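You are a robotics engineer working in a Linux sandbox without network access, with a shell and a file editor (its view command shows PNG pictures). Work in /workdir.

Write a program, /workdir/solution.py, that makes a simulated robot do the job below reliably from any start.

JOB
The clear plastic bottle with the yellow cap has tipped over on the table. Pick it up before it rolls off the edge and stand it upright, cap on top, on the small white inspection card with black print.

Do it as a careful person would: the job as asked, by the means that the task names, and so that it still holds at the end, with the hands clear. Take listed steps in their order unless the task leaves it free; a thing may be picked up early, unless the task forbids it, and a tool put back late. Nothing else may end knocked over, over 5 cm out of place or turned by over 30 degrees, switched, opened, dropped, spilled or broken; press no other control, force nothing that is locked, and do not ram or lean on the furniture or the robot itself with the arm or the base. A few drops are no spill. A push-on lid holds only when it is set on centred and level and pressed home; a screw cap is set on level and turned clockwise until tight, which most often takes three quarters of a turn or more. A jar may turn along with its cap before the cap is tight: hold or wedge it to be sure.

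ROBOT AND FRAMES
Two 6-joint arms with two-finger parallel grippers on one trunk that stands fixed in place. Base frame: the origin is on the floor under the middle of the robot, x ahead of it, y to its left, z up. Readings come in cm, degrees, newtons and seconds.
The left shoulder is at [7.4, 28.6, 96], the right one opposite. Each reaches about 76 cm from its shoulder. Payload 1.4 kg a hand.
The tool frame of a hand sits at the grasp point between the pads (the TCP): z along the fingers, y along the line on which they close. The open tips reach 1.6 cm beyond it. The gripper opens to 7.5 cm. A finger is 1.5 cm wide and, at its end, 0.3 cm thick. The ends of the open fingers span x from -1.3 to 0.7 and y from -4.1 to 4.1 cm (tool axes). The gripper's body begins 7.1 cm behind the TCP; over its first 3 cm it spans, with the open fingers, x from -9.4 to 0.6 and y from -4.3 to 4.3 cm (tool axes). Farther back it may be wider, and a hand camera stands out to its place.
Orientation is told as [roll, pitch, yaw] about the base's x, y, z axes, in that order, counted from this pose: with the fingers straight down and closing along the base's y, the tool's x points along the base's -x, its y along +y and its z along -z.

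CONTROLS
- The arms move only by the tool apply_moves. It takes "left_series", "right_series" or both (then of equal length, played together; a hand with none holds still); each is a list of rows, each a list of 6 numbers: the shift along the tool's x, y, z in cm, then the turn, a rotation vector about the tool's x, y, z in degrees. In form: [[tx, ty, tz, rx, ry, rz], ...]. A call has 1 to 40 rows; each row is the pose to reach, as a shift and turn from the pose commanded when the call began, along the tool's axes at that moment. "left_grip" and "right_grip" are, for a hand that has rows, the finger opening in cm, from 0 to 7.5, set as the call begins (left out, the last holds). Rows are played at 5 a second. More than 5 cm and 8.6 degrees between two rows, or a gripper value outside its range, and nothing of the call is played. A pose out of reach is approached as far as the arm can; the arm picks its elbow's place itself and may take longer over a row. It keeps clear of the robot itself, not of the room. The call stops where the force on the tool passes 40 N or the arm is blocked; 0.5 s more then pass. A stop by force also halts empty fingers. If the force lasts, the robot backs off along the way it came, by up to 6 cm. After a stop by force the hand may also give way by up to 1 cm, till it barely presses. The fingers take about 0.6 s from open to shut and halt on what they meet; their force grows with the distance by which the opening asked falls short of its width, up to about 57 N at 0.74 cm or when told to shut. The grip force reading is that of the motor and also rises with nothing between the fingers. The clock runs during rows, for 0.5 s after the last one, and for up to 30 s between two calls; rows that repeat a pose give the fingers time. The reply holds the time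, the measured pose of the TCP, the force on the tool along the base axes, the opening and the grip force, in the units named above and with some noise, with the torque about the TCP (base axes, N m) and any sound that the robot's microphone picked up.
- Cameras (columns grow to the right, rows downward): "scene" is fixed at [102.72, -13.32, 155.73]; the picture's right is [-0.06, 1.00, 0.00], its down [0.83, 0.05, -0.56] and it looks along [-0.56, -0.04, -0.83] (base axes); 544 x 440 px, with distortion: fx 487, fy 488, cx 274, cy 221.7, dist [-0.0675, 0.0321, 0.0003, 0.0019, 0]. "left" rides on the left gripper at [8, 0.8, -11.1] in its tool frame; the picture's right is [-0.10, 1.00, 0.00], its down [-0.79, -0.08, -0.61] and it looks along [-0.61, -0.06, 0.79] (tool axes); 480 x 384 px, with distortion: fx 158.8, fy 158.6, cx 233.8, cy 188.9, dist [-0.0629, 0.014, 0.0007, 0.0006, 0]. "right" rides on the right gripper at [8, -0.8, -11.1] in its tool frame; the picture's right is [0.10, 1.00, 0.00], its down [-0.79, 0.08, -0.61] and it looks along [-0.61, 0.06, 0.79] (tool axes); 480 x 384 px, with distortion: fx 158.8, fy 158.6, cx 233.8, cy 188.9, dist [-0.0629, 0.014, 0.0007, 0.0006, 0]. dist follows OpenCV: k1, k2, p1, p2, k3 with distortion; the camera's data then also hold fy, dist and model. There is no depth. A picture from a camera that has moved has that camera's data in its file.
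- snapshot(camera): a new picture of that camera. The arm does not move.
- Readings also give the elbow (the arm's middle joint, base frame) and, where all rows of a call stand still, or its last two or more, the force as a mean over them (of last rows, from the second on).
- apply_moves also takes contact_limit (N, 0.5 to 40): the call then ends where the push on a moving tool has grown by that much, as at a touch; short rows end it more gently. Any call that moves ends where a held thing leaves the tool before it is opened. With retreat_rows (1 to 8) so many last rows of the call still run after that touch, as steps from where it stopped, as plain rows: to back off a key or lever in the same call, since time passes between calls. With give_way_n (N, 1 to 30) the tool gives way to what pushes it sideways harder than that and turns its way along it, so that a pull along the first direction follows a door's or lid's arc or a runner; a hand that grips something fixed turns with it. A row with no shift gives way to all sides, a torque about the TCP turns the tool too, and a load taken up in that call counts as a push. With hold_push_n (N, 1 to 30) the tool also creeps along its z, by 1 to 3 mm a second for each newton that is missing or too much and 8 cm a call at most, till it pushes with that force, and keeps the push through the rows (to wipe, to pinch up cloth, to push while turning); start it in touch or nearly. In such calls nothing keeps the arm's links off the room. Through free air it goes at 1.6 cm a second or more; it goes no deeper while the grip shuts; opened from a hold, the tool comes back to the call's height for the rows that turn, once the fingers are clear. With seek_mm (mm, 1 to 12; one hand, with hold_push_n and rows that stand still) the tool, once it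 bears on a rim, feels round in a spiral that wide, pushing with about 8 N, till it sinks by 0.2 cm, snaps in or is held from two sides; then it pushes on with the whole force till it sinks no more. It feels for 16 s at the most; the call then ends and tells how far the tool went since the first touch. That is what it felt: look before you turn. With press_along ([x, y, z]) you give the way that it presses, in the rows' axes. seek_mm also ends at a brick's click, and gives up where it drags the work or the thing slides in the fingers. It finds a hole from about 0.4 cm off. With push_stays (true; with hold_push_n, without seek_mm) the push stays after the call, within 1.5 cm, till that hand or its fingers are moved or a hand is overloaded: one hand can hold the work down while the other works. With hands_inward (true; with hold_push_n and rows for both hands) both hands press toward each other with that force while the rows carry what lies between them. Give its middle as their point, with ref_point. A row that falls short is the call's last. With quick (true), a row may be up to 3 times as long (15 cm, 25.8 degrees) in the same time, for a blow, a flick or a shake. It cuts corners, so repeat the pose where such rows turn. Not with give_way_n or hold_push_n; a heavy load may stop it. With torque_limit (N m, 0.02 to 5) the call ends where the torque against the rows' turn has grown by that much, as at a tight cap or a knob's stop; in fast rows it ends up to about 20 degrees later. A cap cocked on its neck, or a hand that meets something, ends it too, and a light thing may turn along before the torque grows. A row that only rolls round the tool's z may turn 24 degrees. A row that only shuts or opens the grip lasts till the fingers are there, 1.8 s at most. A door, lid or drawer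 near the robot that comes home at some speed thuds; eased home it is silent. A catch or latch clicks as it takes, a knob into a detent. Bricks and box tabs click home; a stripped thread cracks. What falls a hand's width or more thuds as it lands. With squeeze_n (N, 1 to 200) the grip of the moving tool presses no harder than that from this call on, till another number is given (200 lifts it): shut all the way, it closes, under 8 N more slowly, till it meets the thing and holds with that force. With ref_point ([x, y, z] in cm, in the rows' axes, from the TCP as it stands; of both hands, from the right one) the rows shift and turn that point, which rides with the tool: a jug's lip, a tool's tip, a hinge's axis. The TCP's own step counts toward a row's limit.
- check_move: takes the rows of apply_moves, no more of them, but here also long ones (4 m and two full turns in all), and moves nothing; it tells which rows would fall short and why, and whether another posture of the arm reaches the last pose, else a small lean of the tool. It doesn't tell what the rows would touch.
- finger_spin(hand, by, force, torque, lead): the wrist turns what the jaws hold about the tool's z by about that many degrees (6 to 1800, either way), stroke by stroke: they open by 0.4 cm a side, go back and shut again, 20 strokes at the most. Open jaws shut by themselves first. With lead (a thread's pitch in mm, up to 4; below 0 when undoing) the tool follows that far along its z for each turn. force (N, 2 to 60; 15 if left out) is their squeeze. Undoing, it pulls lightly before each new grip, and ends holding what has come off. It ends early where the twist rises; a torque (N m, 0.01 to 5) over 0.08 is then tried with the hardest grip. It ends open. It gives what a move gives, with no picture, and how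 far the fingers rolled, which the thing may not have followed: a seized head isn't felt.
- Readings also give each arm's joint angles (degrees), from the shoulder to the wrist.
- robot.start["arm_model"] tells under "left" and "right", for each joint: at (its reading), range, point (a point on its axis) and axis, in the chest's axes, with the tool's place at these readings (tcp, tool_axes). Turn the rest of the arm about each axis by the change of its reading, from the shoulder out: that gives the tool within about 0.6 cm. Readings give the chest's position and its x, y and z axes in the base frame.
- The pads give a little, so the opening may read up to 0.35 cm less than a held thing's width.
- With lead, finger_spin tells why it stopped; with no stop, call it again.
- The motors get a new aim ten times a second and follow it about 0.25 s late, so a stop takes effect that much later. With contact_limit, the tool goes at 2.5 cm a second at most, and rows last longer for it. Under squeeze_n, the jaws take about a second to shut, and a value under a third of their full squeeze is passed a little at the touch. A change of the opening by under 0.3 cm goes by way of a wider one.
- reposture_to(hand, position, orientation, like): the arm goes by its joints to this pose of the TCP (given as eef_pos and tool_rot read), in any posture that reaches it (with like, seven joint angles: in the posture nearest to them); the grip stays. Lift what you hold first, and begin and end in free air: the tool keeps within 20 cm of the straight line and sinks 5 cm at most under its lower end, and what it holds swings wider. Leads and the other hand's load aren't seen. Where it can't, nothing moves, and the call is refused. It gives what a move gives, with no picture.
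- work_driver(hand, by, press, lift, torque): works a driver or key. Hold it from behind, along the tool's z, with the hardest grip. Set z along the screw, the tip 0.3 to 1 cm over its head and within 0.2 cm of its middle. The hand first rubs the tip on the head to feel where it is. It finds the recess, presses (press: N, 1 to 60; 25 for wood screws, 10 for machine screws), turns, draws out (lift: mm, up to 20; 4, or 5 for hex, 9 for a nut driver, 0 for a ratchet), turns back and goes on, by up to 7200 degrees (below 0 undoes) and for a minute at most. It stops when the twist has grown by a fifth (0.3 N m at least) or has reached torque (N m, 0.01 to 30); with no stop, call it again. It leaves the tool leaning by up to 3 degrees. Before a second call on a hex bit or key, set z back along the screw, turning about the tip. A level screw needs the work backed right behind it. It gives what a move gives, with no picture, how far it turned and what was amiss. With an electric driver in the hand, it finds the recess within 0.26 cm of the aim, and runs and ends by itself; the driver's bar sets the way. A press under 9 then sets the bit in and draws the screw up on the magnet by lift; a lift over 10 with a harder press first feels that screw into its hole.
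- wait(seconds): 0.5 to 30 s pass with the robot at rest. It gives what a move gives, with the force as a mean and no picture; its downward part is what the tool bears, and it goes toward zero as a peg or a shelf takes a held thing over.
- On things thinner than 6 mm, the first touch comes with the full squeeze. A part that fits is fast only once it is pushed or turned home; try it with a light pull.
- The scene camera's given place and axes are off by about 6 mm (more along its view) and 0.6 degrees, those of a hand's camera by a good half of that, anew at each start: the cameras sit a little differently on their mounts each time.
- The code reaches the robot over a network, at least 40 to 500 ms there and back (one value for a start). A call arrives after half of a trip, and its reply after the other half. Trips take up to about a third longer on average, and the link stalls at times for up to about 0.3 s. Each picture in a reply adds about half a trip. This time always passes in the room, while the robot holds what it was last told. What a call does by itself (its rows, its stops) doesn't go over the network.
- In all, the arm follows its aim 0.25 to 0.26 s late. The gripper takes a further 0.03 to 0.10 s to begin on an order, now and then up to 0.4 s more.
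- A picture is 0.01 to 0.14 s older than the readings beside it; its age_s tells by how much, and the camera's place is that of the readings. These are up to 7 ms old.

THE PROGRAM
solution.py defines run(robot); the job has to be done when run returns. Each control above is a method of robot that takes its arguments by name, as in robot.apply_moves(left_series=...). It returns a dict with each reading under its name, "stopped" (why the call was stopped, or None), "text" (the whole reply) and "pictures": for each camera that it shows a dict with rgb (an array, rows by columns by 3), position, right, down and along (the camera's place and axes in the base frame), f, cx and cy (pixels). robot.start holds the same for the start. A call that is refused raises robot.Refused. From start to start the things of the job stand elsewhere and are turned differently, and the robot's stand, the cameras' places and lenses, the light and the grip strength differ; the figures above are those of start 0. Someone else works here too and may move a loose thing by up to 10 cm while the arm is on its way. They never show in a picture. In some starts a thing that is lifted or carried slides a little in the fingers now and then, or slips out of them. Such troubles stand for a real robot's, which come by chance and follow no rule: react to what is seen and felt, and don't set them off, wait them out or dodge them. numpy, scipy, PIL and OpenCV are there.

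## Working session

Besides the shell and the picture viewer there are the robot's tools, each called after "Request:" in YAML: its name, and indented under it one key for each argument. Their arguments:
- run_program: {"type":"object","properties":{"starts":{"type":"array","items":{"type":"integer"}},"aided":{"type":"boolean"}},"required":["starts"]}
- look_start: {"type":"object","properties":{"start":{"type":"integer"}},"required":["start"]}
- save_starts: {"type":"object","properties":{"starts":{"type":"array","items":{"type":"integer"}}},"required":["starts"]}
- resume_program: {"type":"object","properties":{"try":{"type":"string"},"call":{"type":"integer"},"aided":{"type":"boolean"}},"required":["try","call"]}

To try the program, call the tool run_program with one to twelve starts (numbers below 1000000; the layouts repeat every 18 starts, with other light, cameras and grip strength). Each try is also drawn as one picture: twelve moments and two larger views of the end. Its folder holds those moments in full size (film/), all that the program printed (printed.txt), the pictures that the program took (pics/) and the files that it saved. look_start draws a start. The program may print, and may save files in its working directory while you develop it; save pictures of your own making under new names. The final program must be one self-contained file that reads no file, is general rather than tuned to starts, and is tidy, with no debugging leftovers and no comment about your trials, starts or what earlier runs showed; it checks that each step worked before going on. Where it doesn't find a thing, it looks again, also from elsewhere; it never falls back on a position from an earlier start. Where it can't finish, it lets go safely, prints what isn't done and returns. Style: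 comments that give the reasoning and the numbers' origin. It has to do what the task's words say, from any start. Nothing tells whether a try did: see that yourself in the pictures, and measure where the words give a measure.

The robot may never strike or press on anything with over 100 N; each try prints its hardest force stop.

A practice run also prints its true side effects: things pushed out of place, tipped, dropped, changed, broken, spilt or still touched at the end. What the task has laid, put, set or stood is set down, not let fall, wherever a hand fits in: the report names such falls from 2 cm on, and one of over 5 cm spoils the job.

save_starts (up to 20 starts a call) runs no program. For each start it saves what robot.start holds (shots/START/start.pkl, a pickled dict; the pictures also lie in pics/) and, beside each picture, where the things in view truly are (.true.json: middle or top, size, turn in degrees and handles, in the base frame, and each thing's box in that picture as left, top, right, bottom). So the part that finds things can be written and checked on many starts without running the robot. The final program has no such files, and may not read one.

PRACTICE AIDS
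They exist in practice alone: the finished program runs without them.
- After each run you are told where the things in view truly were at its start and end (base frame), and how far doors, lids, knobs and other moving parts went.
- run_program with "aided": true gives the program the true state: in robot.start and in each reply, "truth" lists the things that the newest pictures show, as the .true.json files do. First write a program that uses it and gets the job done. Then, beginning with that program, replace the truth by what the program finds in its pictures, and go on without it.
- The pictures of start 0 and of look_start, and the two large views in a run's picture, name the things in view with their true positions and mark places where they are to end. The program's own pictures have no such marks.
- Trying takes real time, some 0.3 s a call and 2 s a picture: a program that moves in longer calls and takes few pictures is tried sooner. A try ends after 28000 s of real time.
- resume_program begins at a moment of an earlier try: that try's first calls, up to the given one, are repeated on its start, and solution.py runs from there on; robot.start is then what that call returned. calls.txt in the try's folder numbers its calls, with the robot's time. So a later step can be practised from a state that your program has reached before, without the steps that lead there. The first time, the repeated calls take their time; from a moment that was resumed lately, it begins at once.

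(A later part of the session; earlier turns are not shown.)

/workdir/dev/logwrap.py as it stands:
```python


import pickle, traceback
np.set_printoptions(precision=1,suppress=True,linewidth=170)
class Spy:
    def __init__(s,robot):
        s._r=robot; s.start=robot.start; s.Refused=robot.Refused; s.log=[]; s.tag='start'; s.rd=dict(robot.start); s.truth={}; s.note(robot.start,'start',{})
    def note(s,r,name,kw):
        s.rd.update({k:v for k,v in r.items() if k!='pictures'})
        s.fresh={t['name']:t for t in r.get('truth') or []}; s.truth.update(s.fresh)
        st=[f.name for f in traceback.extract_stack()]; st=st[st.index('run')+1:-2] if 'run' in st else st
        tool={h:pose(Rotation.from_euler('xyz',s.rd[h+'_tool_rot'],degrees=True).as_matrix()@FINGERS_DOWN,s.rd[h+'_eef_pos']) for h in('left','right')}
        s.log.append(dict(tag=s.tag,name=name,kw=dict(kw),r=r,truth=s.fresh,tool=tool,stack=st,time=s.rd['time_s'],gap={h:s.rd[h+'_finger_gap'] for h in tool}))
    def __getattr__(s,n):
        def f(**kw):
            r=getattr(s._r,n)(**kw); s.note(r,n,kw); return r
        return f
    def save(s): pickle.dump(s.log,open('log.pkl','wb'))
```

```bash
cd /workdir/dev && wc -l p*.py && cat p4_job.py
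```

```text
  237 p1_geom.py
  167 p2_arm.py
  316 p3_vision.py
  522 p4_job.py
   55 probe_base.py
 1297 total


# ---------------------------------------------------------------------------
# Choosing grips and poses
# ---------------------------------------------------------------------------
# Heights above the bottle's foot. The first hand grips as near the balance as its reach
# allows; the second 1 cm clear of the first one's fingers, and still on the straight part.
FOOT_GRIPS, BODY_GRIP = (2.5, 3.0, 4.0, 5.0), 7.8
HIGHEST_GRIP = 13.5     # if it slides further, the hand's camera no longer sees the card under it
# With the bottle upright the fingers then point 25 degrees down: the hand's
# camera stays 3 cm above the table and the arm loses little of its reach.
STAND_SLANT = 115.0
SLIP_ROOM = 3.5     # about as far as a bottle rolls that slips out of a slow hand
LOOK_BACK = 10.0    # from this far behind its grip a hand's camera sees the whole bottle


def combinations(*choices):
    """Every combination of the choices, as one flat array for each."""
    return [grid.ravel() for grid in np.meshgrid(*(np.asarray(c, float) for c in choices), indexing="ij")]


def round_axis(axis, side, degrees):
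    """The direction `side`, turned about `axis`."""
    return dot(turn(np.asarray(degrees)[..., None] * axis), np.asarray(side)[..., None, :])


def levelling(card):
    """The move that takes a camera's errors in height and tilt out of the card's pose."""
    axes = swing(card[:3, 2], UP)
    return pose(axes, [*card[:2, 3], CARD_Z] - axes @ card[:3, 3])


def tool_for(load, bottle, side):
    """The tool's pose that brings its load to `bottle`, with the hand toward `side`."""
    return bottle.grip(0.0, 90.0, side) @ np.linalg.inv(load.grip(0.0, 90.0, -UP))


def plan_stand(arm, card, load=None):
    """(cost, tool pose or None) to stand the bottle on the card, as near its middle as the reach allows."""
    if load is None:
        bottle = Bottle(np.zeros(3), UP)
        load = bottle.moved(np.linalg.inv(bottle.grip(BODY_GRIP, STAND_SLANT, heading(0.0))))
    x, y, spin = combinations(range(-3, 4), [-0.8, 0, 0.8], range(-20, 21, 10))
    bottles = Bottle(np.c_[x, y, 0 * x], UP).moved(card)
    tools = tool_for(load, bottles, round_axis(UP, arm.linkage.swivel - card[:3, 3], spin))
    slack, room = arm.linkage.slack(tools), arm.headroom(levelling(card) @ tools) + max(arm.sunk, 0)
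    cost = np.hypot(x / 2, 2 * y) + abs(spin) / 10 + np.maximum(6 - slack, 0) / 2
    cost[(slack < 0) | (room < 1.0)] = np.inf
    return cost.min(), tools[cost.argmin()] if np.isfinite(cost.min()) else None


def pick_pose(arm, bottle, height, slant, lean):
    """A lying bottle is gripped from above, a standing one from the shoulder's side; `lean` turns about its axis."""
    side = arm.linkage.swivel - bottle.foot if is_upright(bottle) else UP
    tools = bottle.grip(height, slant, round_axis(bottle.axis, side, lean))
    # A leaning hand grips less deeply, to keep its lower finger off the table.
    return shifted(tools, (0.03 * np.maximum(np.abs(lean) - 8, 0))[..., None] * across(UP, bottle.axis))


def look_pose(grip):
    """Behind and above a grip, so that the camera sees over the bottle's foot to the cap."""
    return shifted(backed(grip, LOOK_BACK), 6.0 * UP)


def best_pick(arm, bottle, edge, heights, slants, liked_slant):
    """(cost, (height, slant, lean)) of the best grip among the choices; the cost is infinite if none will do."""
    height, slant, lean = combinations(heights, slants, range(-32, 33, 4))
    tools = pick_pose(arm, bottle, height, slant, lean)
    slack = np.minimum(arm.linkage.slack(tools), arm.linkage.slack(look_pose(tools)))
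    centres, radii = arm.linkage.balls(pick_pose(arm, on_table(bottle), height, slant, lean), OPEN)
    room = np.hypot(np.maximum(edge - centres[..., 0], 0), np.maximum(centres[..., 2] - TABLE_Z, 0)) - radii
    # The fingers are guided by eye and may come close; parts far from them stray more.
    fingers, others = room[:, radii < 1].min(axis=1), room[:, radii >= 1].min(axis=1)
    cost = (abs(slant - liked_slant) / 15 + (lean / 12) ** 2 + (height - BALANCE) ** 2 / 5
            + np.maximum(15 - slack, 0) / 8 + np.maximum(2.5 - others, 0))
    cost[(slack < 0) | (fingers < 0.1) | (others < 1.0)] = np.inf
    best = cost.argmin()
    return cost[best], (height[best], slant[best], lean[best])


def plan_pick(arms, bottle, card, edge):
    """(cost, arm, grip, choices): to stand the bottle up, else to hand it over, else only to shift it."""
    stands = [2 * plan_stand(arm, card)[0] for arm in arms]
    plans = []
    for arm, itself, other in zip(arms, stands, stands[::-1]):
        kinds = [(40, [2.0, 3.5, 5.5, BODY_GRIP], np.r_[-155:-20:10, 25:160:10], 60)]
        kinds.append((itself, [BODY_GRIP], [STAND_SLANT - 5, STAND_SLANT], STAND_SLANT))
        if not is_upright(bottle):
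            kinds.append((10 + other, FOOT_GRIPS, range(24, 82, 3), 51))
        for extra, *choices in kinds:
            cost, grip = best_pick(arm, on_table(bottle), edge, *choices)
            plans.append((cost + extra, arm, grip, choices))
    return min(plans, key=lambda plan: plan[0])


def room_between(first, second):
    return (cdist(first[0], second[0]) - first[1][:, None] - second[1]).min()


class Strip:
    """The table's free front strip: the x of its edge, and the places on it where other things lie."""

    def __init__(self, edge, clutter):
        self.edge, self.clutter = edge, clutter

    def hazard(self, bottles):
        """By how many cm each bottle, seen from above, is too near the edge or another thing for a harmless slip."""
        spine = np.stack([bottles.at(height)[..., :2] for height in np.linspace(2, LENGTH - 2, 6)])
        apart = cdist(spine.reshape(-1, 2), self.clutter[:, :2]).min(axis=1, initial=99).reshape(spine.shape[:-1])
        return np.maximum(RADIUS + SLIP_ROOM - np.minimum(apart, spine[..., 0] - self.edge).min(axis=0), 0)

    def overshoot(self, bottles):
        """By how many cm each bottle reaches beyond the strip's back."""
        return np.maximum(bottles.foot[..., 0], bottles.at(LENGTH)[..., 0]) - self.edge - STRIP


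def plan_handover(giver, taker, strip, card, discord=0.0):
    """(the giver's pose, the side from which the taker grips), or None.

    The bottle points slantwise to the taker's side, low over a bare part of the
    table and well inside its edge, so that a slip is a short and harmless fall.
    The giver holds it from above; the taker comes from the robot's side, a
    quarter turn round the bottle, where the two hands are farthest apart.
    `discord` leads from a place by the giver's readings to the same place by the taker's.
    """
    inside, y, yaw, rise, lean, apart = combinations(
        range(1, 14), range(-8, 13, 2), [45, 55, 65, 75], [0, 6, 12, 20], [-10, 0, 10], [70, 85])
    way = giver.outward
    axis = unit(heading(-way * yaw) + np.tan(np.radians(rise))[:, None] * UP)
    bottles = Bottle(np.c_[strip.edge + inside, way * y, np.full(len(y), TABLE_Z + 8)], axis)
    sides = round_axis(axis, UP, way * (lean + apart))
    gives = tool_for(giver.load, bottles, round_axis(axis, UP, way * lean))
    takes = shifted(bottles.grip(BODY_GRIP, STAND_SLANT, sides), discord)
    # The giver has seen the table from close by, and needs a centimetre less over it.
    lift = HEADROOM - np.minimum(giver.headroom(gives, giver.load) + 1.0, taker.headroom(takes))
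    gives, takes = shifted(gives, lift[:, None] * UP), shifted(takes, lift[:, None] * UP)
    slack = np.min([giver.linkage.slack(gives), giver.linkage.slack(backed(gives, LOOK_BACK)),
                    taker.linkage.slack(takes), taker.linkage.slack(backed(takes, LOOK_BACK))], axis=0)
    cost = (1.2 * (bottles.at(BALANCE)[:, 2] + lift) - 0.3 * inside + 1.5 * strip.hazard(bottles)
            + 0.8 * over_card(bottles, card) + yaw / 20 - apart / 15 + np.maximum(25 - slack, 0) / 4)
    cost[(slack < 12) | (strip.overshoot(bottles) > -2)] = np.inf
    for i in np.argsort(cost)[:np.isfinite(cost).sum()]:
        if room_between(giver.linkage.balls(gives[i], OPEN), taker.linkage.balls(takes[i], OPEN)) > 1.0:
            return gives[i], sides[i]
    return None


def over_card(bottles, card):
    """By how many cm each bottle, seen from above, is too near the card to miss it if it fell."""
    spine = np.stack([bottles.at(height) for height in np.linspace(2, LENGTH - 2, 6)], axis=-2)
    outside = np.maximum(abs(carry(np.linalg.inv(card), spine)[..., :2]) - CARD_SIZE / 2, 0)
    return np.maximum(RADIUS + 1.5 - np.linalg.norm(outside, axis=-1).min(axis=-1), 0)


def plan_carry(arm, goal, strip):
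    """A slow way for the held bottle, bowed away from the edge where that keeps it from over other things."""
    path = arm.way(arm.tool, goal, arm.load, 1.2)
    bow, peak = combinations(np.arange(0, 6.1, 0.5), [0.1, 0.25, 0.4, 0.55, 0.7])
    shapes = np.array([np.interp(np.linspace(0, 1, len(path)), [0, at, 1], [0, 1, 0]) for at in peak])
    paths = shifted(path, (bow[:, None] * np.sin(shapes * np.pi / 2))[..., None] * heading(0.0))
    bottles = arm.load.moved(paths)
    cost = np.mean(strip.hazard(bottles) ** 2, axis=1) + 0.02 * bow
    # The first is the straight way; no other may be worse in reach, or come nearer to what stands behind the strip.
    for excess in (-arm.linkage.slack(paths), strip.overshoot(bottles)):
        cost[excess.max(axis=1) > max(excess[0].max(), 0)] = np.inf
    return paths[cost.argmin()]


def plan_put_down(arm, arms, card, strip):
    """The pose that lays the bottle on a bare part of the strip, where and how it is best picked up again."""
    x, y, yaw, lean = combinations([9, 12, 15], range(-24, 25, 6), range(-180, 180, 15), [0, -12, 12, -24, 24])
    middles = np.c_[strip.edge + x, y, np.full(len(x), TABLE_Z + RADIUS + arm.sunk)]
    bottles = Bottle(middles - LENGTH / 2 * heading(yaw), heading(yaw))
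    tools = tool_for(arm.load, bottles, round_axis(bottles.axis, UP, lean))
    on_card = Strip(0.0, carry(card, np.mgrid[-4:5:4, -1:2:2, :1].reshape(3, -1).T)).hazard(bottles)
    # Lying along the edge it could roll off, lying across it cannot.
    cost = abs(lean) / 12 + 2 * abs(bottles.axis[:, 1]) + abs(yaw) / 45 + 2 * strip.hazard(bottles) + on_card
    cost[(arm.linkage.slack(tools) < 5) | (arm.headroom(tools) < 0.1 + min(arm.sunk, 0))] = np.inf
    cost[strip.overshoot(bottles) > 0] = np.inf
    good = np.argsort(cost)[:min(np.isfinite(cost).sum(), 150)]
    if not len(good):       # then right where it is, lying or standing, whichever is nearer
        return shifted(tool_for(arm.load, on_table(arm.held(), may_lean=False), -arm.tool[:3, 2]), arm.sunk * UP)
    return tools[min(good, key=lambda i: cost[i] + plan_pick(arms, bottles[i], card, 0.0)[0])]


def plan_card_look(arm, goal, card, strip):
    """A pose near the standing pose from which the hand's camera sees most of the card past the held bottle."""
    back, aside, spin = combinations([0, 2, 4, 6, 8], [-11, -9, -7, -5, 5, 7, 9, 11], [0, 12, 24])
    ahead = unit(across(goal[:3, 2], UP))
    tools = pose(turn(-(np.sign(aside) * spin)[:, None] * UP) @ goal[:3, :3],
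                 goal[:3, 3] + aside[:, None] * np.cross(UP, ahead) - back[:, None] * ahead)
    tools = shifted(tools, (HEADROOM + 0.5 - arm.headroom(tools, arm.load))[:, None] * UP)
    seen = np.array([in_sight(arm.camera.behind(arm.load), there) for there in np.linalg.inv(tools) @ card])
    # The arm's errors change with its posture, so it stays as near the standing pose as a good view allows;
    # and on the side that it comes from, so that a bottle that has slid unnoticed is not dragged over the card.
    cost = (2 * strip.hazard(arm.load.moved(tools)) + np.maximum(5 - arm.linkage.slack(tools), 0)
            + 15 * (1 - seen) ** 2 + np.hypot(back, aside) / 4 + spin / 12
            + np.linalg.norm(tools[:, :3, 3] - arm.tool[:3, 3], axis=1) / 5)
    return tools[cost.argmin()]


# ---------------------------------------------------------------------------
# The job
# ---------------------------------------------------------------------------
SCENE_SPREAD, HAND_SPREAD = (0.7, 1.5), (1.5, 4.0)    # cm and degrees by which a camera misplaces the table
MAX_SETBACKS = 10
MAX_STEPS = 30


class Job:
    def __init__(self, robot):
        self.robot = robot
        readings = dict(robot.start)
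        self.arms = [Arm(robot, side, readings) for side in ("left", "right")]
        self.card = self.edge = self.strip = None
        self.setbacks = self.setbacks_in_a_row = 0
        self.first_views = {name: self.view_of(name, picture) for name, picture in robot.start["pictures"].items()}

    def other(self, arm):
        return self.arms[1 - self.arms.index(arm)]

    def holder(self):
        return next((arm for arm in self.arms if arm.load is not None), None)

    # ----- looking -----
    def view_of(self, camera, picture):
        view = View(picture, *(np.concatenate(part) for part in zip(*(arm.balls() for arm in self.arms))))
        for arm in self.arms:
            if arm.side == camera:
                if arm.gap > OPEN - 0.2:
                    arm.mount_votes += mount_votes(view, arm.tool, arm.outward)
                if np.ndim(arm.mount_votes):
                    view.place = view.place + MOUNT_SHIFTS[arm.mount_votes.argmax()] @ view.axes
        return view

    def look(self, camera):
        return self.view_of(camera, self.robot.snapshot(camera=camera)["pictures"][camera])

    def overviews(self):
        """Views of the table: the fixed camera's, then for as long as needed the hands' from several places."""
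        if self.setbacks_in_a_row % 4 != 3:     # after so many setbacks, it may be the fixed camera that misleads
            yield self.first_views.pop("scene", None) or self.look("scene"), SCENE_SPREAD
        for place in ([54, 18, 100], [52, 36, 104], [50, 4, 106]):
            for arm in self.arms:
                self.send_free(arm, pose(turn([0, -35, 0]) @ FINGERS_DOWN, np.multiply(place, [1, arm.outward, 1])))
                yield self.look(arm.side), HAND_SPREAD

    def survey(self):
        """Find the bottle, the card and the table's edge; also tells whether the bottle stands on the card."""
        found = None
        for view, spread in self.overviews():
            bottle = find_bottle(view, spread)
            card = self.locate_card(view.behind(bottle) if bottle else view, spread)
            if bottle and card is not None and stands_on(bottle, card):
                return bottle, True
            if bottle:
                found = bottle, view
            if found and self.card is not None:
                # An upright bottle may be on the card already, and an unclear edge may show from a hand.
                if (card is not None or not is_upright(found[0])) and (self.edge or spread == HAND_SPREAD):
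                    break
        if found is None or self.card is None:
            raise Setback("the %s is not to be seen" % ("card" if found else "bottle"))
        bottle, view = found
        # With no edge in sight, the table is only known to reach as far as the things on it do.
        edge = self.edge or min(self.card[0, 3] - 7, bottle.foot[0] - 4)
        self.strip = Strip(edge, find_clutter(view, edge, bottle, self.card))
        return bottle, False

    def locate_card(self, view, spread):
        card = find_card(view, spread, self.card)
        if card is not None:
            self.card = levelling(card) @ card
            self.edge = self.edge or find_edge(view, card[0, 3] - 3)
        return card

    def find_card_again(self, arm):
        """Look for the card past the held bottle; failing that, put the bottle down to get a clear view."""
        for camera, spread in ((arm.side, HAND_SPREAD), ("scene", SCENE_SPREAD)):
            if self.locate_card(self.look(camera).behind(arm.held()), spread) is not None:
                return
        self.put_down(arm)

    def still_stands(self, bottle):
        """A last look with the hands clear; only a sight of the bottle elsewhere counts against the close look."""
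        view = self.look("scene")
        seen, share = fit_bottle(view, on_table(bottle), heading(0.0), (2.0, SCENE_SPREAD[1]), (2.0, SCENE_SPREAD[1]))
        if share < 0.6:
            return find_bottle(view, SCENE_SPREAD) is None
        card = self.locate_card(view.behind(seen), SCENE_SPREAD)
        return card is None or stands_on(seen, card)

    @staticmethod
    def see_load(arm, view, firm_spread):
        """The bottle that `arm` holds, or None. It can slide and swivel between the pads, but not toward them."""
        held, best, needed = arm.held(), None, 0.6
        for slid, *loose_spread in ((0, 0.8, 5), (0, 1.5, 12), (0, 2.5, 22), (1.5, 0.8, 8), (3, 0.8, 8)):
            height = arm.grip_height() + slid
            if height > SHOULDER - 0.5:
                firm_spread = max(firm_spread[0], 0.6), 9.0     # from its shoulder on it can rock, too
            bottle, share = fit_bottle(view, Bottle(held.at(-slid), held.axis), arm.tool[:3, 1],
                                       firm_spread, loose_spread, height)
            if share > needed:
                best, needed = bottle, share + 0.04     # a larger slide has to fit clearly better
        return best

    def check_load(self, arm, view):
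        """Note how the bottle lies in the hand by the hand's own picture; tells whether it is seen there."""
        bottle = self.see_load(arm, view, (0.3, 1.5))
        if bottle is not None:
            arm.load = bottle.moved(np.linalg.inv(arm.tool))
        return bottle is not None

    # ----- getting out of the way -----
    def send_free(self, arm, goal):
        """Send an empty hand somewhere, after the other one has made way if need be."""
        other = self.other(arm)
        room = min(room_between(arm.linkage.balls(tool, OPEN), other.balls()) for tool in arm.way(arm.tool, goal))
        if room < 6 and other.load is None:
            self.park(other)
        arm.travel(goal)

    @staticmethod
    def park(arm):
        """Draw an empty hand back to its own side, off the table."""
        goal = pose(turn([0, -15, 0]) @ FINGERS_DOWN, [34, 30 * arm.outward, 100])
        if arm.off(goal) > 1.0:
            arm.travel(goal, within=3.0)

    def clear_away(self):
        """Open the empty hands, draw them back along their fingers and park them."""
        for arm in self.arms:
            if arm.load is None:
                if arm.gap < OPEN - 0.2:
                    arm.open()
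                if arm.tool[0, 3] > 50:
                    arm.follow(line(arm.tool, backed(arm.tool, 7.0), 1.5))
                self.park(arm)

    # ----- the steps -----
    def pick(self, bottle):
        """Grip the bottle where it rests, with two looks through the hand's camera on the way, and lift it."""
        edge, surveyed = self.edge or 0.0, bottle
        cost, arm, grip, choices = plan_pick(self.arms, bottle, self.card, edge)
        if not np.isfinite(cost):
            raise Setback("the bottle lies where no hand can grip it")
        self.send_free(arm, look_pose(pick_pose(arm, on_table(bottle), *grip)))
        firm = heading(0.0) if is_upright(bottle) else UP
        view = self.look(arm.side)
        bottle, share = fit_bottle(view, on_table(bottle), firm, (1.2, 3.5), (1.7, 5.0), grip[0])
        if share < 0.65:
            raise Setback("the bottle is no longer where it was seen")
        # The bottle ties this arm's readings to the table, and its camera shows what the bottle hid before.
        arm.sunk, by = (bottle.at(grip[0]) - on_table(bottle).at(grip[0]))[2], bottle.foot - surveyed.foot
        near = find_clutter(view, self.strip.edge + by[0], bottle, shifted(self.card, by), TABLE_Z + arm.sunk)
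        self.strip = Strip(self.strip.edge + by[0], np.r_[self.strip.clutter + by, near])
        cost, better = best_pick(arm, bottle, edge, *choices)
        if np.isfinite(cost):
            grip = better
        arm.move(shifted(backed(pick_pose(arm, bottle, *grip), 5.5), 1.5 * across(UP, bottle.axis)), 1.5, 0.8)
        bottle, share = fit_bottle(self.look(arm.side), bottle, firm, (0.5, 1.5), (0.7, 2.5), grip[0])
        if share < 0.6:
            raise Setback("the bottle is no longer before the fingers")
        arm.move(pick_pose(arm, bottle, *grip))
        if not arm.shut(bottle):
            raise Setback("the fingers missed the bottle")
        arm.follow(line(arm.tool, shifted(arm.tool, HEADROOM * UP), 1.0))

    def hand_over(self, giver, plan):
        """Pass the bottle to the other hand, which finds it with its own camera."""
        taker = self.other(giver)
        for _ in range(3):
            offer, side = plan
            giver.follow(plan_carry(giver, offer, self.strip))
            taker.travel(shifted(backed(giver.held().grip(BODY_GRIP, STAND_SLANT, side), LOOK_BACK), UP))
            bottle = self.see_load(giver, self.look(taker.side), (1.0, 4.0))
            if bottle is None:
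                raise Setback("the %s hand does not see the bottle it is offered" % taker.side)
            take = bottle.grip(BODY_GRIP, STAND_SLANT, side)
            if taker.headroom(take) > 1.0 and taker.linkage.slack(take) > 0:
                break
            giver.take_as_held(bottle)      # it is lower or farther than was thought: offer it anew
            plan = plan_handover(giver, taker, self.strip, bottle.at(BODY_GRIP) - giver.held().at(BODY_GRIP)) or plan
        else:
            raise Setback("the bottle cannot be brought within the %s hand's reach" % taker.side)
        taker.move(backed(take, 5.5), 1.5)
        bottle, share = fit_bottle(self.look(taker.side), bottle, giver.tool[:3, 1], (0.5, 2.0), (0.7, 4.0), BODY_GRIP)
        if share < 0.5:
            raise Setback("the offered bottle is no longer before the fingers")
        taker.move(bottle.grip(BODY_GRIP, STAND_SLANT, side))
        if not taker.shut(bottle):
            raise Setback("the %s hand missed the offered bottle" % taker.side)
        taker.sunk = giver.sunk + (taker.held().at(giver.grip_height()) - giver.held().at(giver.grip_height()))[2]
        giver.open()
        self.clear_away()

    @staticmethod
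    def touch_down(arm, goal):
        """Lower the bottle until the hand stays behind its command, which shows that the table bears it."""
        for deeper in np.arange(0.3, 5.0, 0.6):
            arm.follow(line(arm.tool, shifted(goal, -deeper * UP), 0.35, 1.0))
            if arm.tool[2, 3] - (goal[2, 3] - deeper) > 0.55:
                # Pressing has bent the wrist and tilted the bottle: ease off at the height that was found.
                arm.follow(line(arm.tool, shifted(goal, (arm.tool - goal)[2, 3] * UP), 0.35, 1.0), resting=True)
                return
        raise Setback("the table was not felt under the bottle")

    def aim_at_card(self, arm, spread, just_seen=False):
        """See bottle and card in one picture, so that the arm's errors cancel; the pose that joins them, or None."""
        view = self.look(arm.side)
        if not self.check_load(arm, view):
            raise Setback("the bottle is not to be seen in the %s hand" % arm.side)
        view = view.behind(arm.held())
        card, share = fit(view, self.card, pose(np.eye(3), arm.tool[:3, 3]), np.array(spread))
        if share > CARD_SHARE:
            self.card = card
        elif not just_seen or in_sight(view, self.card) > 0.25:     # a bottle that is held high hides nearly all of it
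            return None
        return plan_stand(arm, self.card, arm.load)[1]

    def stand(self, arm):
        """Stand the held bottle on the card, let go and draw back; tells whether it is seen to stand there."""
        goal = plan_stand(arm, self.card, arm.load)[1]
        arm.follow(plan_carry(arm, plan_card_look(arm, goal, self.card, self.strip), self.strip))
        goal = self.aim_at_card(arm, (1.5, 1.5, 0.8, 3.0, 3.0, 3.0))
        if goal is not None:
            arm.move(shifted(goal, 1.8 * UP), 0.8)
            goal = self.aim_at_card(arm, (0.4, 0.4, 0.4, 1.0, 1.0, 1.0), just_seen=True)
        if goal is None:
            self.find_card_again(arm)
            raise Setback("the card is no longer where it was seen")
        self.touch_down(arm, goal)
        bottle = self.let_go(arm)
        view = self.look(arm.side)
        bottle, bottle_share = fit_bottle(view, bottle, arm.tool[:3, 1], (1.0, 3.0), (1.0, 3.0))
        card, card_share = fit(view.behind(bottle), self.card, self.card, np.array([1.0, 1.0, 0.5, 1.5, 1.5, 4.0]))
        self.clear_away()
        return bottle_share > 0.6 and card_share > CARD_SHARE and stands_on(bottle, card) and self.still_stands(bottle)

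    def let_go(self, arm):
        """Open, and draw back with the bottle midway between the fingers, as it may settle to one side."""
        bottle, height = arm.held(), arm.grip_height()
        arm.open()
        seen, share = fit_bottle(self.look(arm.side), bottle, arm.tool[:3, 1], (0.5, 3.0), (0.6, 3.0), height)
        start = arm.tool
        if share > 0.6:
            bottle = seen
            start = shifted(start, np.clip(dot(seen.at(height) - start[:3, 3], start[:3, 1]), -0.8, 0.8) * start[:3, 1])
        clear = backed(start, 5.0)
        arm.follow(np.concatenate([line(arm.tool, start, 0.3), line(start, clear, 0.8),
                                   line(clear, backed(start, LOOK_BACK + 2))]))
        return bottle

    def put_down(self, arm):
        """Put the bottle back on the table, to grip it afresh."""
        goal = plan_put_down(arm, self.arms, self.card, self.strip)
        arm.follow(plan_carry(arm, shifted(goal, HEADROOM * UP), self.strip))
        self.touch_down(arm, goal)
        self.let_go(arm)
        self.park(arm)

    def step(self):
        """Do what comes next in the present state; tells whether the job is done."""
        arm = self.holder()
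        if arm is None:
            bottle, done = self.survey()
            if not done:
                self.pick(bottle)
            return done
        if self.setbacks_in_a_row and arm.grip_height() > BALANCE:      # from the foot, a slide does not show
            self.check_load(arm, self.look(arm.side))
        if arm.grip_height() > HIGHEST_GRIP or self.setbacks_in_a_row >= 3:    # this grip is no good
            self.put_down(arm)
        elif plan_stand(arm, self.card, arm.load)[1] is not None:
            return self.stand(arm)
        else:
            taker = self.other(arm)
            plan = plan_stand(taker, self.card)[1] is not None and plan_handover(arm, taker, self.strip)
            if plan:
                self.hand_over(arm, plan)
            else:
                self.put_down(arm)
        return False

    def attempt(self, action, times=1):
        """Run an action until it ends without a setback; gives its result, or None if it never did."""
        for _ in range(times):
            try:
                return action()
            except (Setback, self.robot.Refused) as trouble:
                print("Setback: %s." % trouble)
                self.setbacks += 1
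        return None

    def work(self):
        for _ in range(MAX_STEPS):
            done = self.attempt(self.step)
            self.setbacks_in_a_row = self.setbacks_in_a_row + 1 if done is None else 0
            if done is None:
                self.attempt(self.clear_away, 3)
            if done or self.setbacks >= MAX_SETBACKS:
                break
        return done

    def finish(self):
        """Leave nothing in the hands and the hands clear of everything."""
        if self.holder() is not None:
            self.put_down(self.holder())
        self.clear_away()


def stands_on(bottle, card):
    """Upright, with the flat of its foot (2.2 cm in radius) on the card, to within 0.4 cm."""
    foot = carry(np.linalg.inv(card), bottle.foot[None])[0]
    return bool(angle(bottle.axis, card[:3, 2]) < 12 and np.all(abs(foot[:2]) < CARD_SIZE / 2 - 1.8))


def run(robot):
    job = Job(robot)
    done = job.work()
    job.attempt(job.finish, 3)
    print("The bottle stands on the card." if done else "Not done: the bottle does not stand on the card.")
```

```bash
cd /workdir/dev && cat p1_geom.py p2_arm.py; cat build.sh inj.sh ed.py
```

```text
import copy

import cv2
import numpy as np
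from scipy import ndimage, optimize
from scipy.spatial.distance import cdist
from scipy.spatial.transform import Rotation

# ---------------------------------------------------------------------------
# Sizes (cm) and small geometry helpers
# ---------------------------------------------------------------------------
TABLE_Z = 76.0                      # measured height of the table top
STRIP = 25.0                        # depth of its free front strip; papers and boxes lie behind
CARD_Z = TABLE_Z + 0.2              # the card is 2 mm thick
CARD_SIZE = np.array([12.7, 7.6])   # a 5 x 3 inch card
RADIUS, SHOULDER = 2.9, 9.7         # the bottle is straight from its foot up to its shoulder,
NECK_RADIUS, NECK = 1.45, 15.4      # tapers from there to its neck,
CAP_RADIUS, LENGTH = 1.65, 17.9     # and is yellow from the neck to its top
FLAT, BEVEL = 2.2, 26.0             # radius of the flat of its foot; tilt (degrees) at which it rests on the rim
BALANCE = 6.5                       # height of its centre of mass
UP = np.array([0.0, 0.0, 1.0])
FINGERS_DOWN = np.diag([-1.0, 1.0, -1.0])   # the tool's axes at roll = pitch = yaw = 0
OPEN = 7.5


def unit(v):
    v = np.asarray(v, float)
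    return v / np.maximum(np.linalg.norm(v, axis=-1, keepdims=True), 1e-9)


def dot(a, b):
    return np.sum(a * b, axis=-1)


def across(v, axis):
    """The part of v that is square to the unit vector axis."""
    return v - dot(v, axis)[..., None] * axis


def turn(rotvec):
    """Rotation matrices of rotation vectors in degrees."""
    return Rotation.from_rotvec(rotvec, degrees=True).as_matrix()


def turn_of(matrix):
    return Rotation.from_matrix(matrix).as_rotvec(degrees=True)


def angle(a, b):
    return np.degrees(np.arccos(np.clip(dot(unit(a), unit(b)), -1, 1)))


def swing(a, b):
    """The shortest rotation that takes direction a to direction b."""
    return turn(unit(np.cross(a, b)) * angle(a, b)[..., None])


def heading(yaw):
    yaw = np.radians(yaw)
    return np.stack([np.cos(yaw), np.sin(yaw), 0 * yaw], axis=-1)


def pose(axes, place):
    """4 x 4 poses from axes (as columns) and places; both may be batches."""
    axes, place = np.asarray(axes, float), np.asarray(place, float)
    out = np.zeros(np.broadcast_shapes(axes.shape[:-2], place.shape[:-1]) + (4, 4))
    out[..., :3, :3], out[..., :3, 3], out[..., 3, 3] = axes, place, 1
    return out


def shifted(frame, by):
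    return pose(frame[..., :3, :3], frame[..., :3, 3] + by)


def backed(tool, by):
    """The tool's pose drawn back along its fingers."""
    return shifted(tool, -by * tool[..., :3, 2])


def carry(frame, points):
    """Points (n x 3) given in a frame, or in each of a batch of frames."""
    return points @ np.swapaxes(frame[..., :3, :3], -1, -2) + frame[..., None, :3, 3]


def line(first, last, step=2.0, step_turn=6.0):
    """Poses on the straight way from first (left out) to last."""
    shift = last[:3, 3] - first[:3, 3]
    spin = turn_of(last[:3, :3] @ first[:3, :3].T)
    count = int(max(np.linalg.norm(shift) / step, np.linalg.norm(spin) / step_turn)) + 1
    part = np.arange(1, count + 1)[:, None] / count
    return pose(turn(part * spin) @ first[:3, :3], first[:3, 3] + part * shift)


class Bottle:
    """The middle of a bottle's foot and the direction from there to its cap; may be a batch."""

    def __init__(self, foot, axis):
        self.foot, self.axis = np.broadcast_arrays(np.asarray(foot, float), unit(axis))

    def __getitem__(self, index):
        return Bottle(self.foot[index], self.axis[index])

    def at(self, height):
        return self.foot + np.asarray(height)[..., None] * self.axis

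    def moved(self, frame):
        axes = frame[..., :3, :3]
        return Bottle(dot(axes, self.foot[..., None, :]) + frame[..., :3, 3], dot(axes, self.axis[..., None, :]))

    def lowest(self):
        """Height of the lowest point: it is on the rim of the foot, the shoulder or the cap."""
        level = np.hypot(self.axis[..., 0], self.axis[..., 1])
        rims = (0.0, RADIUS), (SHOULDER, RADIUS), (LENGTH, CAP_RADIUS)
        return np.min([self.at(height)[..., 2] - radius * level for height, radius in rims], axis=0)

    def grip(self, height, slant, side):
        """The tool's pose that grips `height` above the foot.

        `slant` is the angle between the fingers and the way to the cap, `side`
        the direction from the axis to the hand. The hand's camera is then on
        the side of the foot; a slant below 0 rolls it to the side of the cap.
        """
        side = unit(across(side, self.axis))
        slant = np.radians(slant)[..., None]
        z = np.cos(slant) * self.axis - np.abs(np.sin(slant)) * side
        x = -np.sin(slant) * self.axis - np.sign(slant) * np.cos(slant) * side
        return pose(np.stack([x, np.cross(z, x), z], axis=-1), self.at(height))


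def is_upright(bottle):
    return bottle.axis[2] > 0.7


def on_table(bottle, may_lean=True):
    """The bottle as it must rest on the table, without a camera's errors in height and tilt."""
    if not is_upright(bottle):
        return Bottle([*bottle.foot[:2], TABLE_Z + RADIUS], across(bottle.axis, UP))
    if may_lean and angle(bottle.axis, UP) > BEVEL / 2:
        return Bottle([*bottle.foot[:2], TABLE_Z + FLAT * np.sin(np.radians(BEVEL))], bottle.axis)
    return Bottle([*bottle.foot[:2], TABLE_Z], UP)


# ---------------------------------------------------------------------------
# Reach and room of an arm
# ---------------------------------------------------------------------------
class Linkage:
    """Closed-form inverse kinematics, with all lengths from robot.start["arm_model"].

    A swivel carries a plane in which shoulder, elbow and wrist bend. The last
    two axes (a sideways bend and the roll) cross in that plane, at the `hub`.
    """

    def __init__(self, start, side):
        model = start["arm_model"][side]
        chest = pose(np.transpose(start["chest axes"]), start["chest position"])
        real = np.any(model["axis"], axis=1)
        axes = unit(np.array(model["axis"])[real] @ chest[:3, :3].T)
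        points = carry(chest, np.array(model["point"])[real])
        tool = chest @ pose(turn(turn_of(np.transpose(model["tool_axes"]))), model["tcp"])
        self.low, self.high = np.array(model["range"])[real].T
        self.swivel, shoulder, elbow, wrist = points[:4]
        hub = points[5] + axes[5] * dot(points[4] - points[5], axes[5])
        self.hub = carry(np.linalg.inv(tool), hub[None])
        ahead = np.cross(axes[1], UP)
        self.shoulder = dot(shoulder - self.swivel, ahead), (shoulder - self.swivel)[2]
        self.upper, self.fore, self.link = np.linalg.norm(np.diff([shoulder, elbow, wrist, hub], axis=0), axis=1)
        # The sense of each joint's reading, against the angles as solve() counts them.
        self.sense = np.sign([axes[0, 2], 1, 1, 1,
                              dot(axes[4], np.cross(hub - wrist, axes[1])), dot(axes[5], tool[:3, 2])])
        self.zero = np.zeros(6)
        self.rest = np.array(model["at"])[real], axes, points, tool
        self.zero = self.rest[0] - self.solve(tool)[0]

    def tool_at(self, joints):
        """Tool poses for rows of joint angles."""
        at, axes, points, tool = self.rest
        for i in reversed(range(6)):
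            spin = turn((joints[..., i, None] - at[i]) * axes[i])
            tool = pose(spin, points[i] - spin @ points[i]) @ tool
        return tool

    def solve(self, tool):
        """Joint angles, and the places of elbow, wrist and hub, for tool poses."""
        hub = carry(tool, self.hub)[..., 0, :]
        ahead = unit(across(hub - self.swivel, UP))
        normal = np.cross(UP, ahead)
        x, y, z = (tool[..., :3, i] for i in range(3))
        link = unit(across(z, normal))
        wrist = hub - self.link * link
        shoulder = self.swivel + self.shoulder[0] * ahead + self.shoulder[1] * UP
        span = wrist - shoulder
        length = np.linalg.norm(span, axis=-1)
        a, b = self.upper, self.fore
        bend = np.arccos(np.clip((length ** 2 - a * a - b * b) / (2 * a * b), -1, 1))
        lean = np.arctan2(dot(span, ahead), span[..., 2]) - np.arctan2(b * np.sin(bend), a + b * np.cos(bend))
        elbow = shoulder + a * (np.sin(lean)[..., None] * ahead + np.cos(lean)[..., None] * UP)
        pin = np.cross(normal, link)
        angles = np.stack([np.arctan2(ahead[..., 1], ahead[..., 0]), lean, bend,
                           np.arctan2(dot(link, ahead), link[..., 2]) - lean - bend,
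                           np.arcsin(np.clip(dot(z, normal), -1, 1)),
                           np.arctan2(-dot(pin, y), dot(pin, x))], axis=-1)
        middle = (self.low + self.high) / 2
        joints = (np.degrees(angles) * self.sense + self.zero - middle + 180) % 360 - 180 + middle
        return joints, elbow, wrist, hub

    def spare(self, tool):
        """The reach (cm) that is left. Its last 3 mm do not count: there the elbow swings 12 degrees for them."""
        bend = np.radians(self.solve(tool)[0][..., 2] - self.zero[2])
        a, b = self.upper, self.fore
        return a + b - np.sqrt(a * a + b * b + 2 * a * b * np.cos(bend)) - 0.3

    def slack(self, tool):
        """Degrees to the nearest joint limit, with 1 cm of spare reach counted as 8; below 0 is out of reach."""
        joints = self.solve(tool)[0]
        return np.minimum(np.minimum(joints - self.low, self.high - joints).min(axis=-1), 8 * self.spare(tool))

    def balls(self, tool, gap):
        """Centres and radii of balls that fill the hand and the forearm."""
        hand = hand_balls(gap)
        _, elbow, wrist, hub = self.solve(tool)
        motor = unit(np.cross(hub - wrist, np.cross(UP, hub - self.swivel)))
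        arm = [elbow + k * (wrist - elbow) for k in np.linspace(0, 1, 6)] + [hub + 5.5 * motor, wrist + 4 * motor]
        centres = np.concatenate([carry(tool, hand[:, :3]), np.stack(arm, axis=-2)], axis=-2)
        return centres, np.r_[hand[:, 3], np.full(len(arm), 4.0)]


def hand_balls(gap):
    """Rows of x, y, z, radius in the tool's frame, from the gripper's data sheet and its pictures."""
    # A finger is a wedge that widens from its tip to the slide; y counts outward from the pad.
    finger = [(0.4, 0.15, 1.3, 0.3), (-1.0, 0.15, 1.3, 0.3), (-0.1, 0.4, -0.2, 0.5), (-1.8, 0.4, -0.2, 0.5),
              (-0.7, 0.8, -2.0, 0.8), (-3.0, 0.8, -2.0, 0.8), (-1.5, 1.3, -4.0, 1.2), (-4.5, 1.3, -4.0, 1.2),
              (-0.8, 2.2, -6.3, 1.5), (-4.4, 2.2, -6.3, 1.6), (-8.0, 2.2, -6.3, 1.5)]
    balls = [(x, sign * (gap / 2 + y), z, r) for x, y, z, r in finger for sign in (-1, 1)]
    balls += [(x, y, -8.6, 1.8) for x in (-1.0, -4.4, -7.8) for y in (-2.8, 0.0, 2.8)]     # slide
    balls += [(-4.4, 0.0, z, 3.3) for z in (-11.5, -14.5, -17.5)]                            # motors
    balls += [(1.0, 0.0, -13.0, 1.2), (4.5, 0.0, -12.5, 1.2), (8.6, 0.0, -11.9, 2.0)]        # camera on its stalk
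    return np.array(balls)


# ---------------------------------------------------------------------------
# Moving an arm
# ---------------------------------------------------------------------------
# The soft joints trail their command by their friction, against the way they
# last went, and hang lower with the bottle in the hand (degrees, measured per joint).
FRICTION = np.array([0.18, 0.9, 0.5, 0.47, 0.32, 0.26])
SAG_EMPTY = np.array([0.0, 0.05, 0.15, 0.0, 0.0, 0.0])
SAG_LOADED = np.array([0.0, 0.7, 0.45, 1.45, 0.0, 0.0])
HEADROOM = 3.0          # over the table: a pen's thickness and what the arm may stray
# Rows to a call; few with a load, so that a slide is felt before the bottle's foot is dragged far.
ROWS_EMPTY, ROWS_LOADED = 40, 6


class Setback(Exception):
    """A step did not work; the job is taken up again from a fresh look."""


class Arm:
    """One arm: its readings, what it was last told, and what it holds."""

    def __init__(self, robot, side, readings):
        self.robot, self.side, self.readings = robot, side, readings
        self.outward = 1.0 if side == "left" else -1.0
        self.linkage = Linkage(robot.start, side)
        self.camera = View(robot.start["pictures"][side]).within(self.tool)     # to tell what it will see
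        self.aim = self.tool        # rows count from the commanded pose, so it is kept track of
        self.adrift = False         # whether that track has been lost, and is only estimated
        self.load = None            # the held bottle, in the tool's frame
        self.load_gap = OPEN        # the fingers' gap round it, as last noted
        self.sunk = 0.0             # how much lower than its readings the hand was last found to be
        self.mount_votes = 0.0      # for each of MOUNT_SHIFTS, summed over the pictures so far

    @property
    def tool(self):
        spin = Rotation.from_euler("xyz", self.readings[self.side + "_tool_rot"], degrees=True)
        return pose(spin.as_matrix() @ FINGERS_DOWN, self.readings[self.side + "_eef_pos"])

    @property
    def gap(self):
        return self.readings[self.side + "_finger_gap"]

    def holds(self):
        """Fingers that press while they are still over 2 cm apart have the bottle between them."""
        return 2.0 < self.gap < OPEN - 0.5 and self.readings[self.side + "_grasp_force"] > 10

    def held(self):
        return self.load.moved(self.tool)

    def grip_height(self):
        return -dot(self.load.foot, self.load.axis)

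    def take_as_held(self, bottle):
        """Note where the bottle is in the hand; the flat pads keep its axis midway between them."""
        seen = bottle.moved(np.linalg.inv(self.tool))
        self.load = Bottle(seen.foot * [1, 0, 1], seen.axis * [1, 0, 1])

    def balls(self):
        return self.linkage.balls(self.tool, self.gap)

    def send(self, aims, grip=None):
        """Play commanded poses; raises Setback if the call is stopped or the load slips."""
        rows = ROWS_EMPTY if self.load is None else ROWS_LOADED
        for part in np.array_split(aims, np.ceil(len(aims) / rows)):
            steps = np.linalg.inv(self.aim) @ part
            options = {self.side + "_series": np.c_[steps[:, :3, 3], turn_of(steps[:, :3, :3])].tolist()}
            if grip is not None:
                options[self.side + "_grip"] = grip
            reply = self.robot.apply_moves(**options)
            self.readings.update(reply)
            self.aim, trouble = part[-1], reply["stopped"]
            if trouble:                             # a stop makes the measured pose the command
                self.aim, self.adrift = self.tool, False
            elif "out of reach" in reply["text"]:   # a row that falls short leaves the command somewhere near it
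                self.aim, self.adrift = self.linkage.tool_at(self.linkage.solve(self.tool)[0] - self.sag()), True
                trouble = "the %s arm fell short" % self.side
            if self.load is not None:
                self.feel_load()
            if trouble:
                raise Setback(trouble)

    def feel_load(self):
        if not self.holds():
            self.load = None
            raise Setback("the bottle slipped out of the %s hand" % self.side)
        # The gap is steady to 0.1 cm unless the bottle slides; on its taper, 0.6 cm mean a slide of over 1 cm.
        height = self.grip_height()
        if height > BALANCE and self.load_gap - self.gap > (0.12 if height < SHOULDER else 0.6):
            self.load_gap = self.gap
            if self.gap < 2 * RADIUS - 0.55:    # the pads give 0.3 cm and touch the taper 0.7 cm below the grasp point
                higher = 0.7 + np.interp((self.gap + 0.3) / 2, [NECK_RADIUS, RADIUS], [NECK, SHOULDER])
                self.load = Bottle(self.load.at(height - higher), self.load.axis)
            raise Setback("the bottle has slid in the %s hand" % self.side)

    def sag(self):
        return SAG_EMPTY if self.load is None else SAG_LOADED

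    def follow(self, path, resting=False, grip=None):
        """Go along poses, leading each joint by what it would trail; a `resting` load weighs on the table instead."""
        joints = self.linkage.solve(np.concatenate([self.tool[None], path]))[0]
        sag = SAG_EMPTY if resting else self.sag()
        told = self.linkage.solve(self.aim)[0]
        lead = np.clip((told - joints[0] + sag) / FRICTION, -1, 1)
        # Degrees a row for shoulder and elbow: near full reach they would whip round, and the arm would sway.
        pace = 7.0 if self.load is None else 2.5
        aims = [self.aim]
        for before, now in zip(joints, joints[1:]):
            # The lead changes sides over 0.3 degrees of travel, so that idle joints do not chatter.
            lead = np.clip(lead + (now - before) / 0.15, -1, 1)
            last, told = told, now + lead * FRICTION - sag
            for aim in self.linkage.tool_at(np.linspace(last, told, int(abs(told - last)[1:3].max() / pace) + 2)[1:]):
                aims.extend(line(aims[-1], aim, 4.5, 8.0))
        self.send(np.array(aims[1:]), grip)

    def fly(self, path):
        """Go through free air; where the hand comes to rest then shows a command that was lost track of."""
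        self.follow(path)
        if self.adrift:
            self.aim = self.tool @ np.linalg.inv(path[-1]) @ self.aim

    def move(self, goal, step=1.0, within=0.5):
        """Go straight to a pose, and correct what the readings say is left over."""
        for _ in range(3):
            self.fly(line(self.tool, goal, step, 3.0 * step))
            if self.off(goal) < within:
                return
            step = 0.5
        if self.off(goal) > within + 1.0:
            raise Setback("the %s hand did not get where it was sent" % self.side)

    def off(self, goal):
        return np.linalg.norm(goal[:3, 3] - self.tool[:3, 3])

    def headroom(self, tools, load=None):
        """Height over the table of the lowest part of the arm and its load."""
        centres, radii = self.linkage.balls(tools, OPEN)
        lowest = (centres[..., 2] - radii).min(axis=-1)
        if load is not None:
            lowest = np.minimum(lowest, load.moved(tools).lowest())
        return lowest - TABLE_Z - max(self.sunk, 0)

    def way(self, first, last, load=None, step=3.0):
        """The straight way, raised wherever it would come near the table and drawn in where it is too far."""
        path = np.concatenate([first[None], line(first, last, step, 2.5 * step)])
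        path = shifted(path, np.maximum(HEADROOM - self.headroom(path, load), 0)[:, None] * UP)
        for _ in range(12):
            far = self.linkage.spare(path) < 0
            path = shifted(path, 0.5 * far[:, None] * unit(across(self.linkage.swivel - path[:, :3, 3], UP)))
        return np.concatenate([line(first, path[0], 1.0), path[1:], line(path[-1], last, 1.0)])

    def travel(self, goal, within=1.0):
        self.fly(self.way(self.tool, goal))
        if self.off(goal) > within:
            self.move(goal, within=within)

    def shut(self, bottle):
        """Grip the bottle and tell whether it is there. It is stiff and smooth, so it gets the full squeeze."""
        self.send(np.array([self.aim] * 4), grip=0.0)
        if self.holds():
            self.take_as_held(bottle)
            self.load_gap = self.gap
        return self.load is not None

    def open(self):
        self.load = None
        self.follow(np.array([self.tool] * 2), grip=OPEN)
cd /workdir/dev; cat p1_geom.py p3_vision.py p2_arm.py $(ls p4_job.py 2>/dev/null) > sol.py
if [ "$1" = final ]; then cp sol.py ../solution.py; else cat sol.py logwrap.py devtail.py $2 > ../solution.py; fi
cd /workdir/dev; sh build.sh dev inject.py; echo "TESTS='$1'.split(','); SEED=${2:-0}" >> ../solution.py
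def sub(f,a,b):
    s=open(f).read(); assert s.count(a)==1,(f,a,s.count(a)); open(f,'w').write(s.replace(a,b))
```

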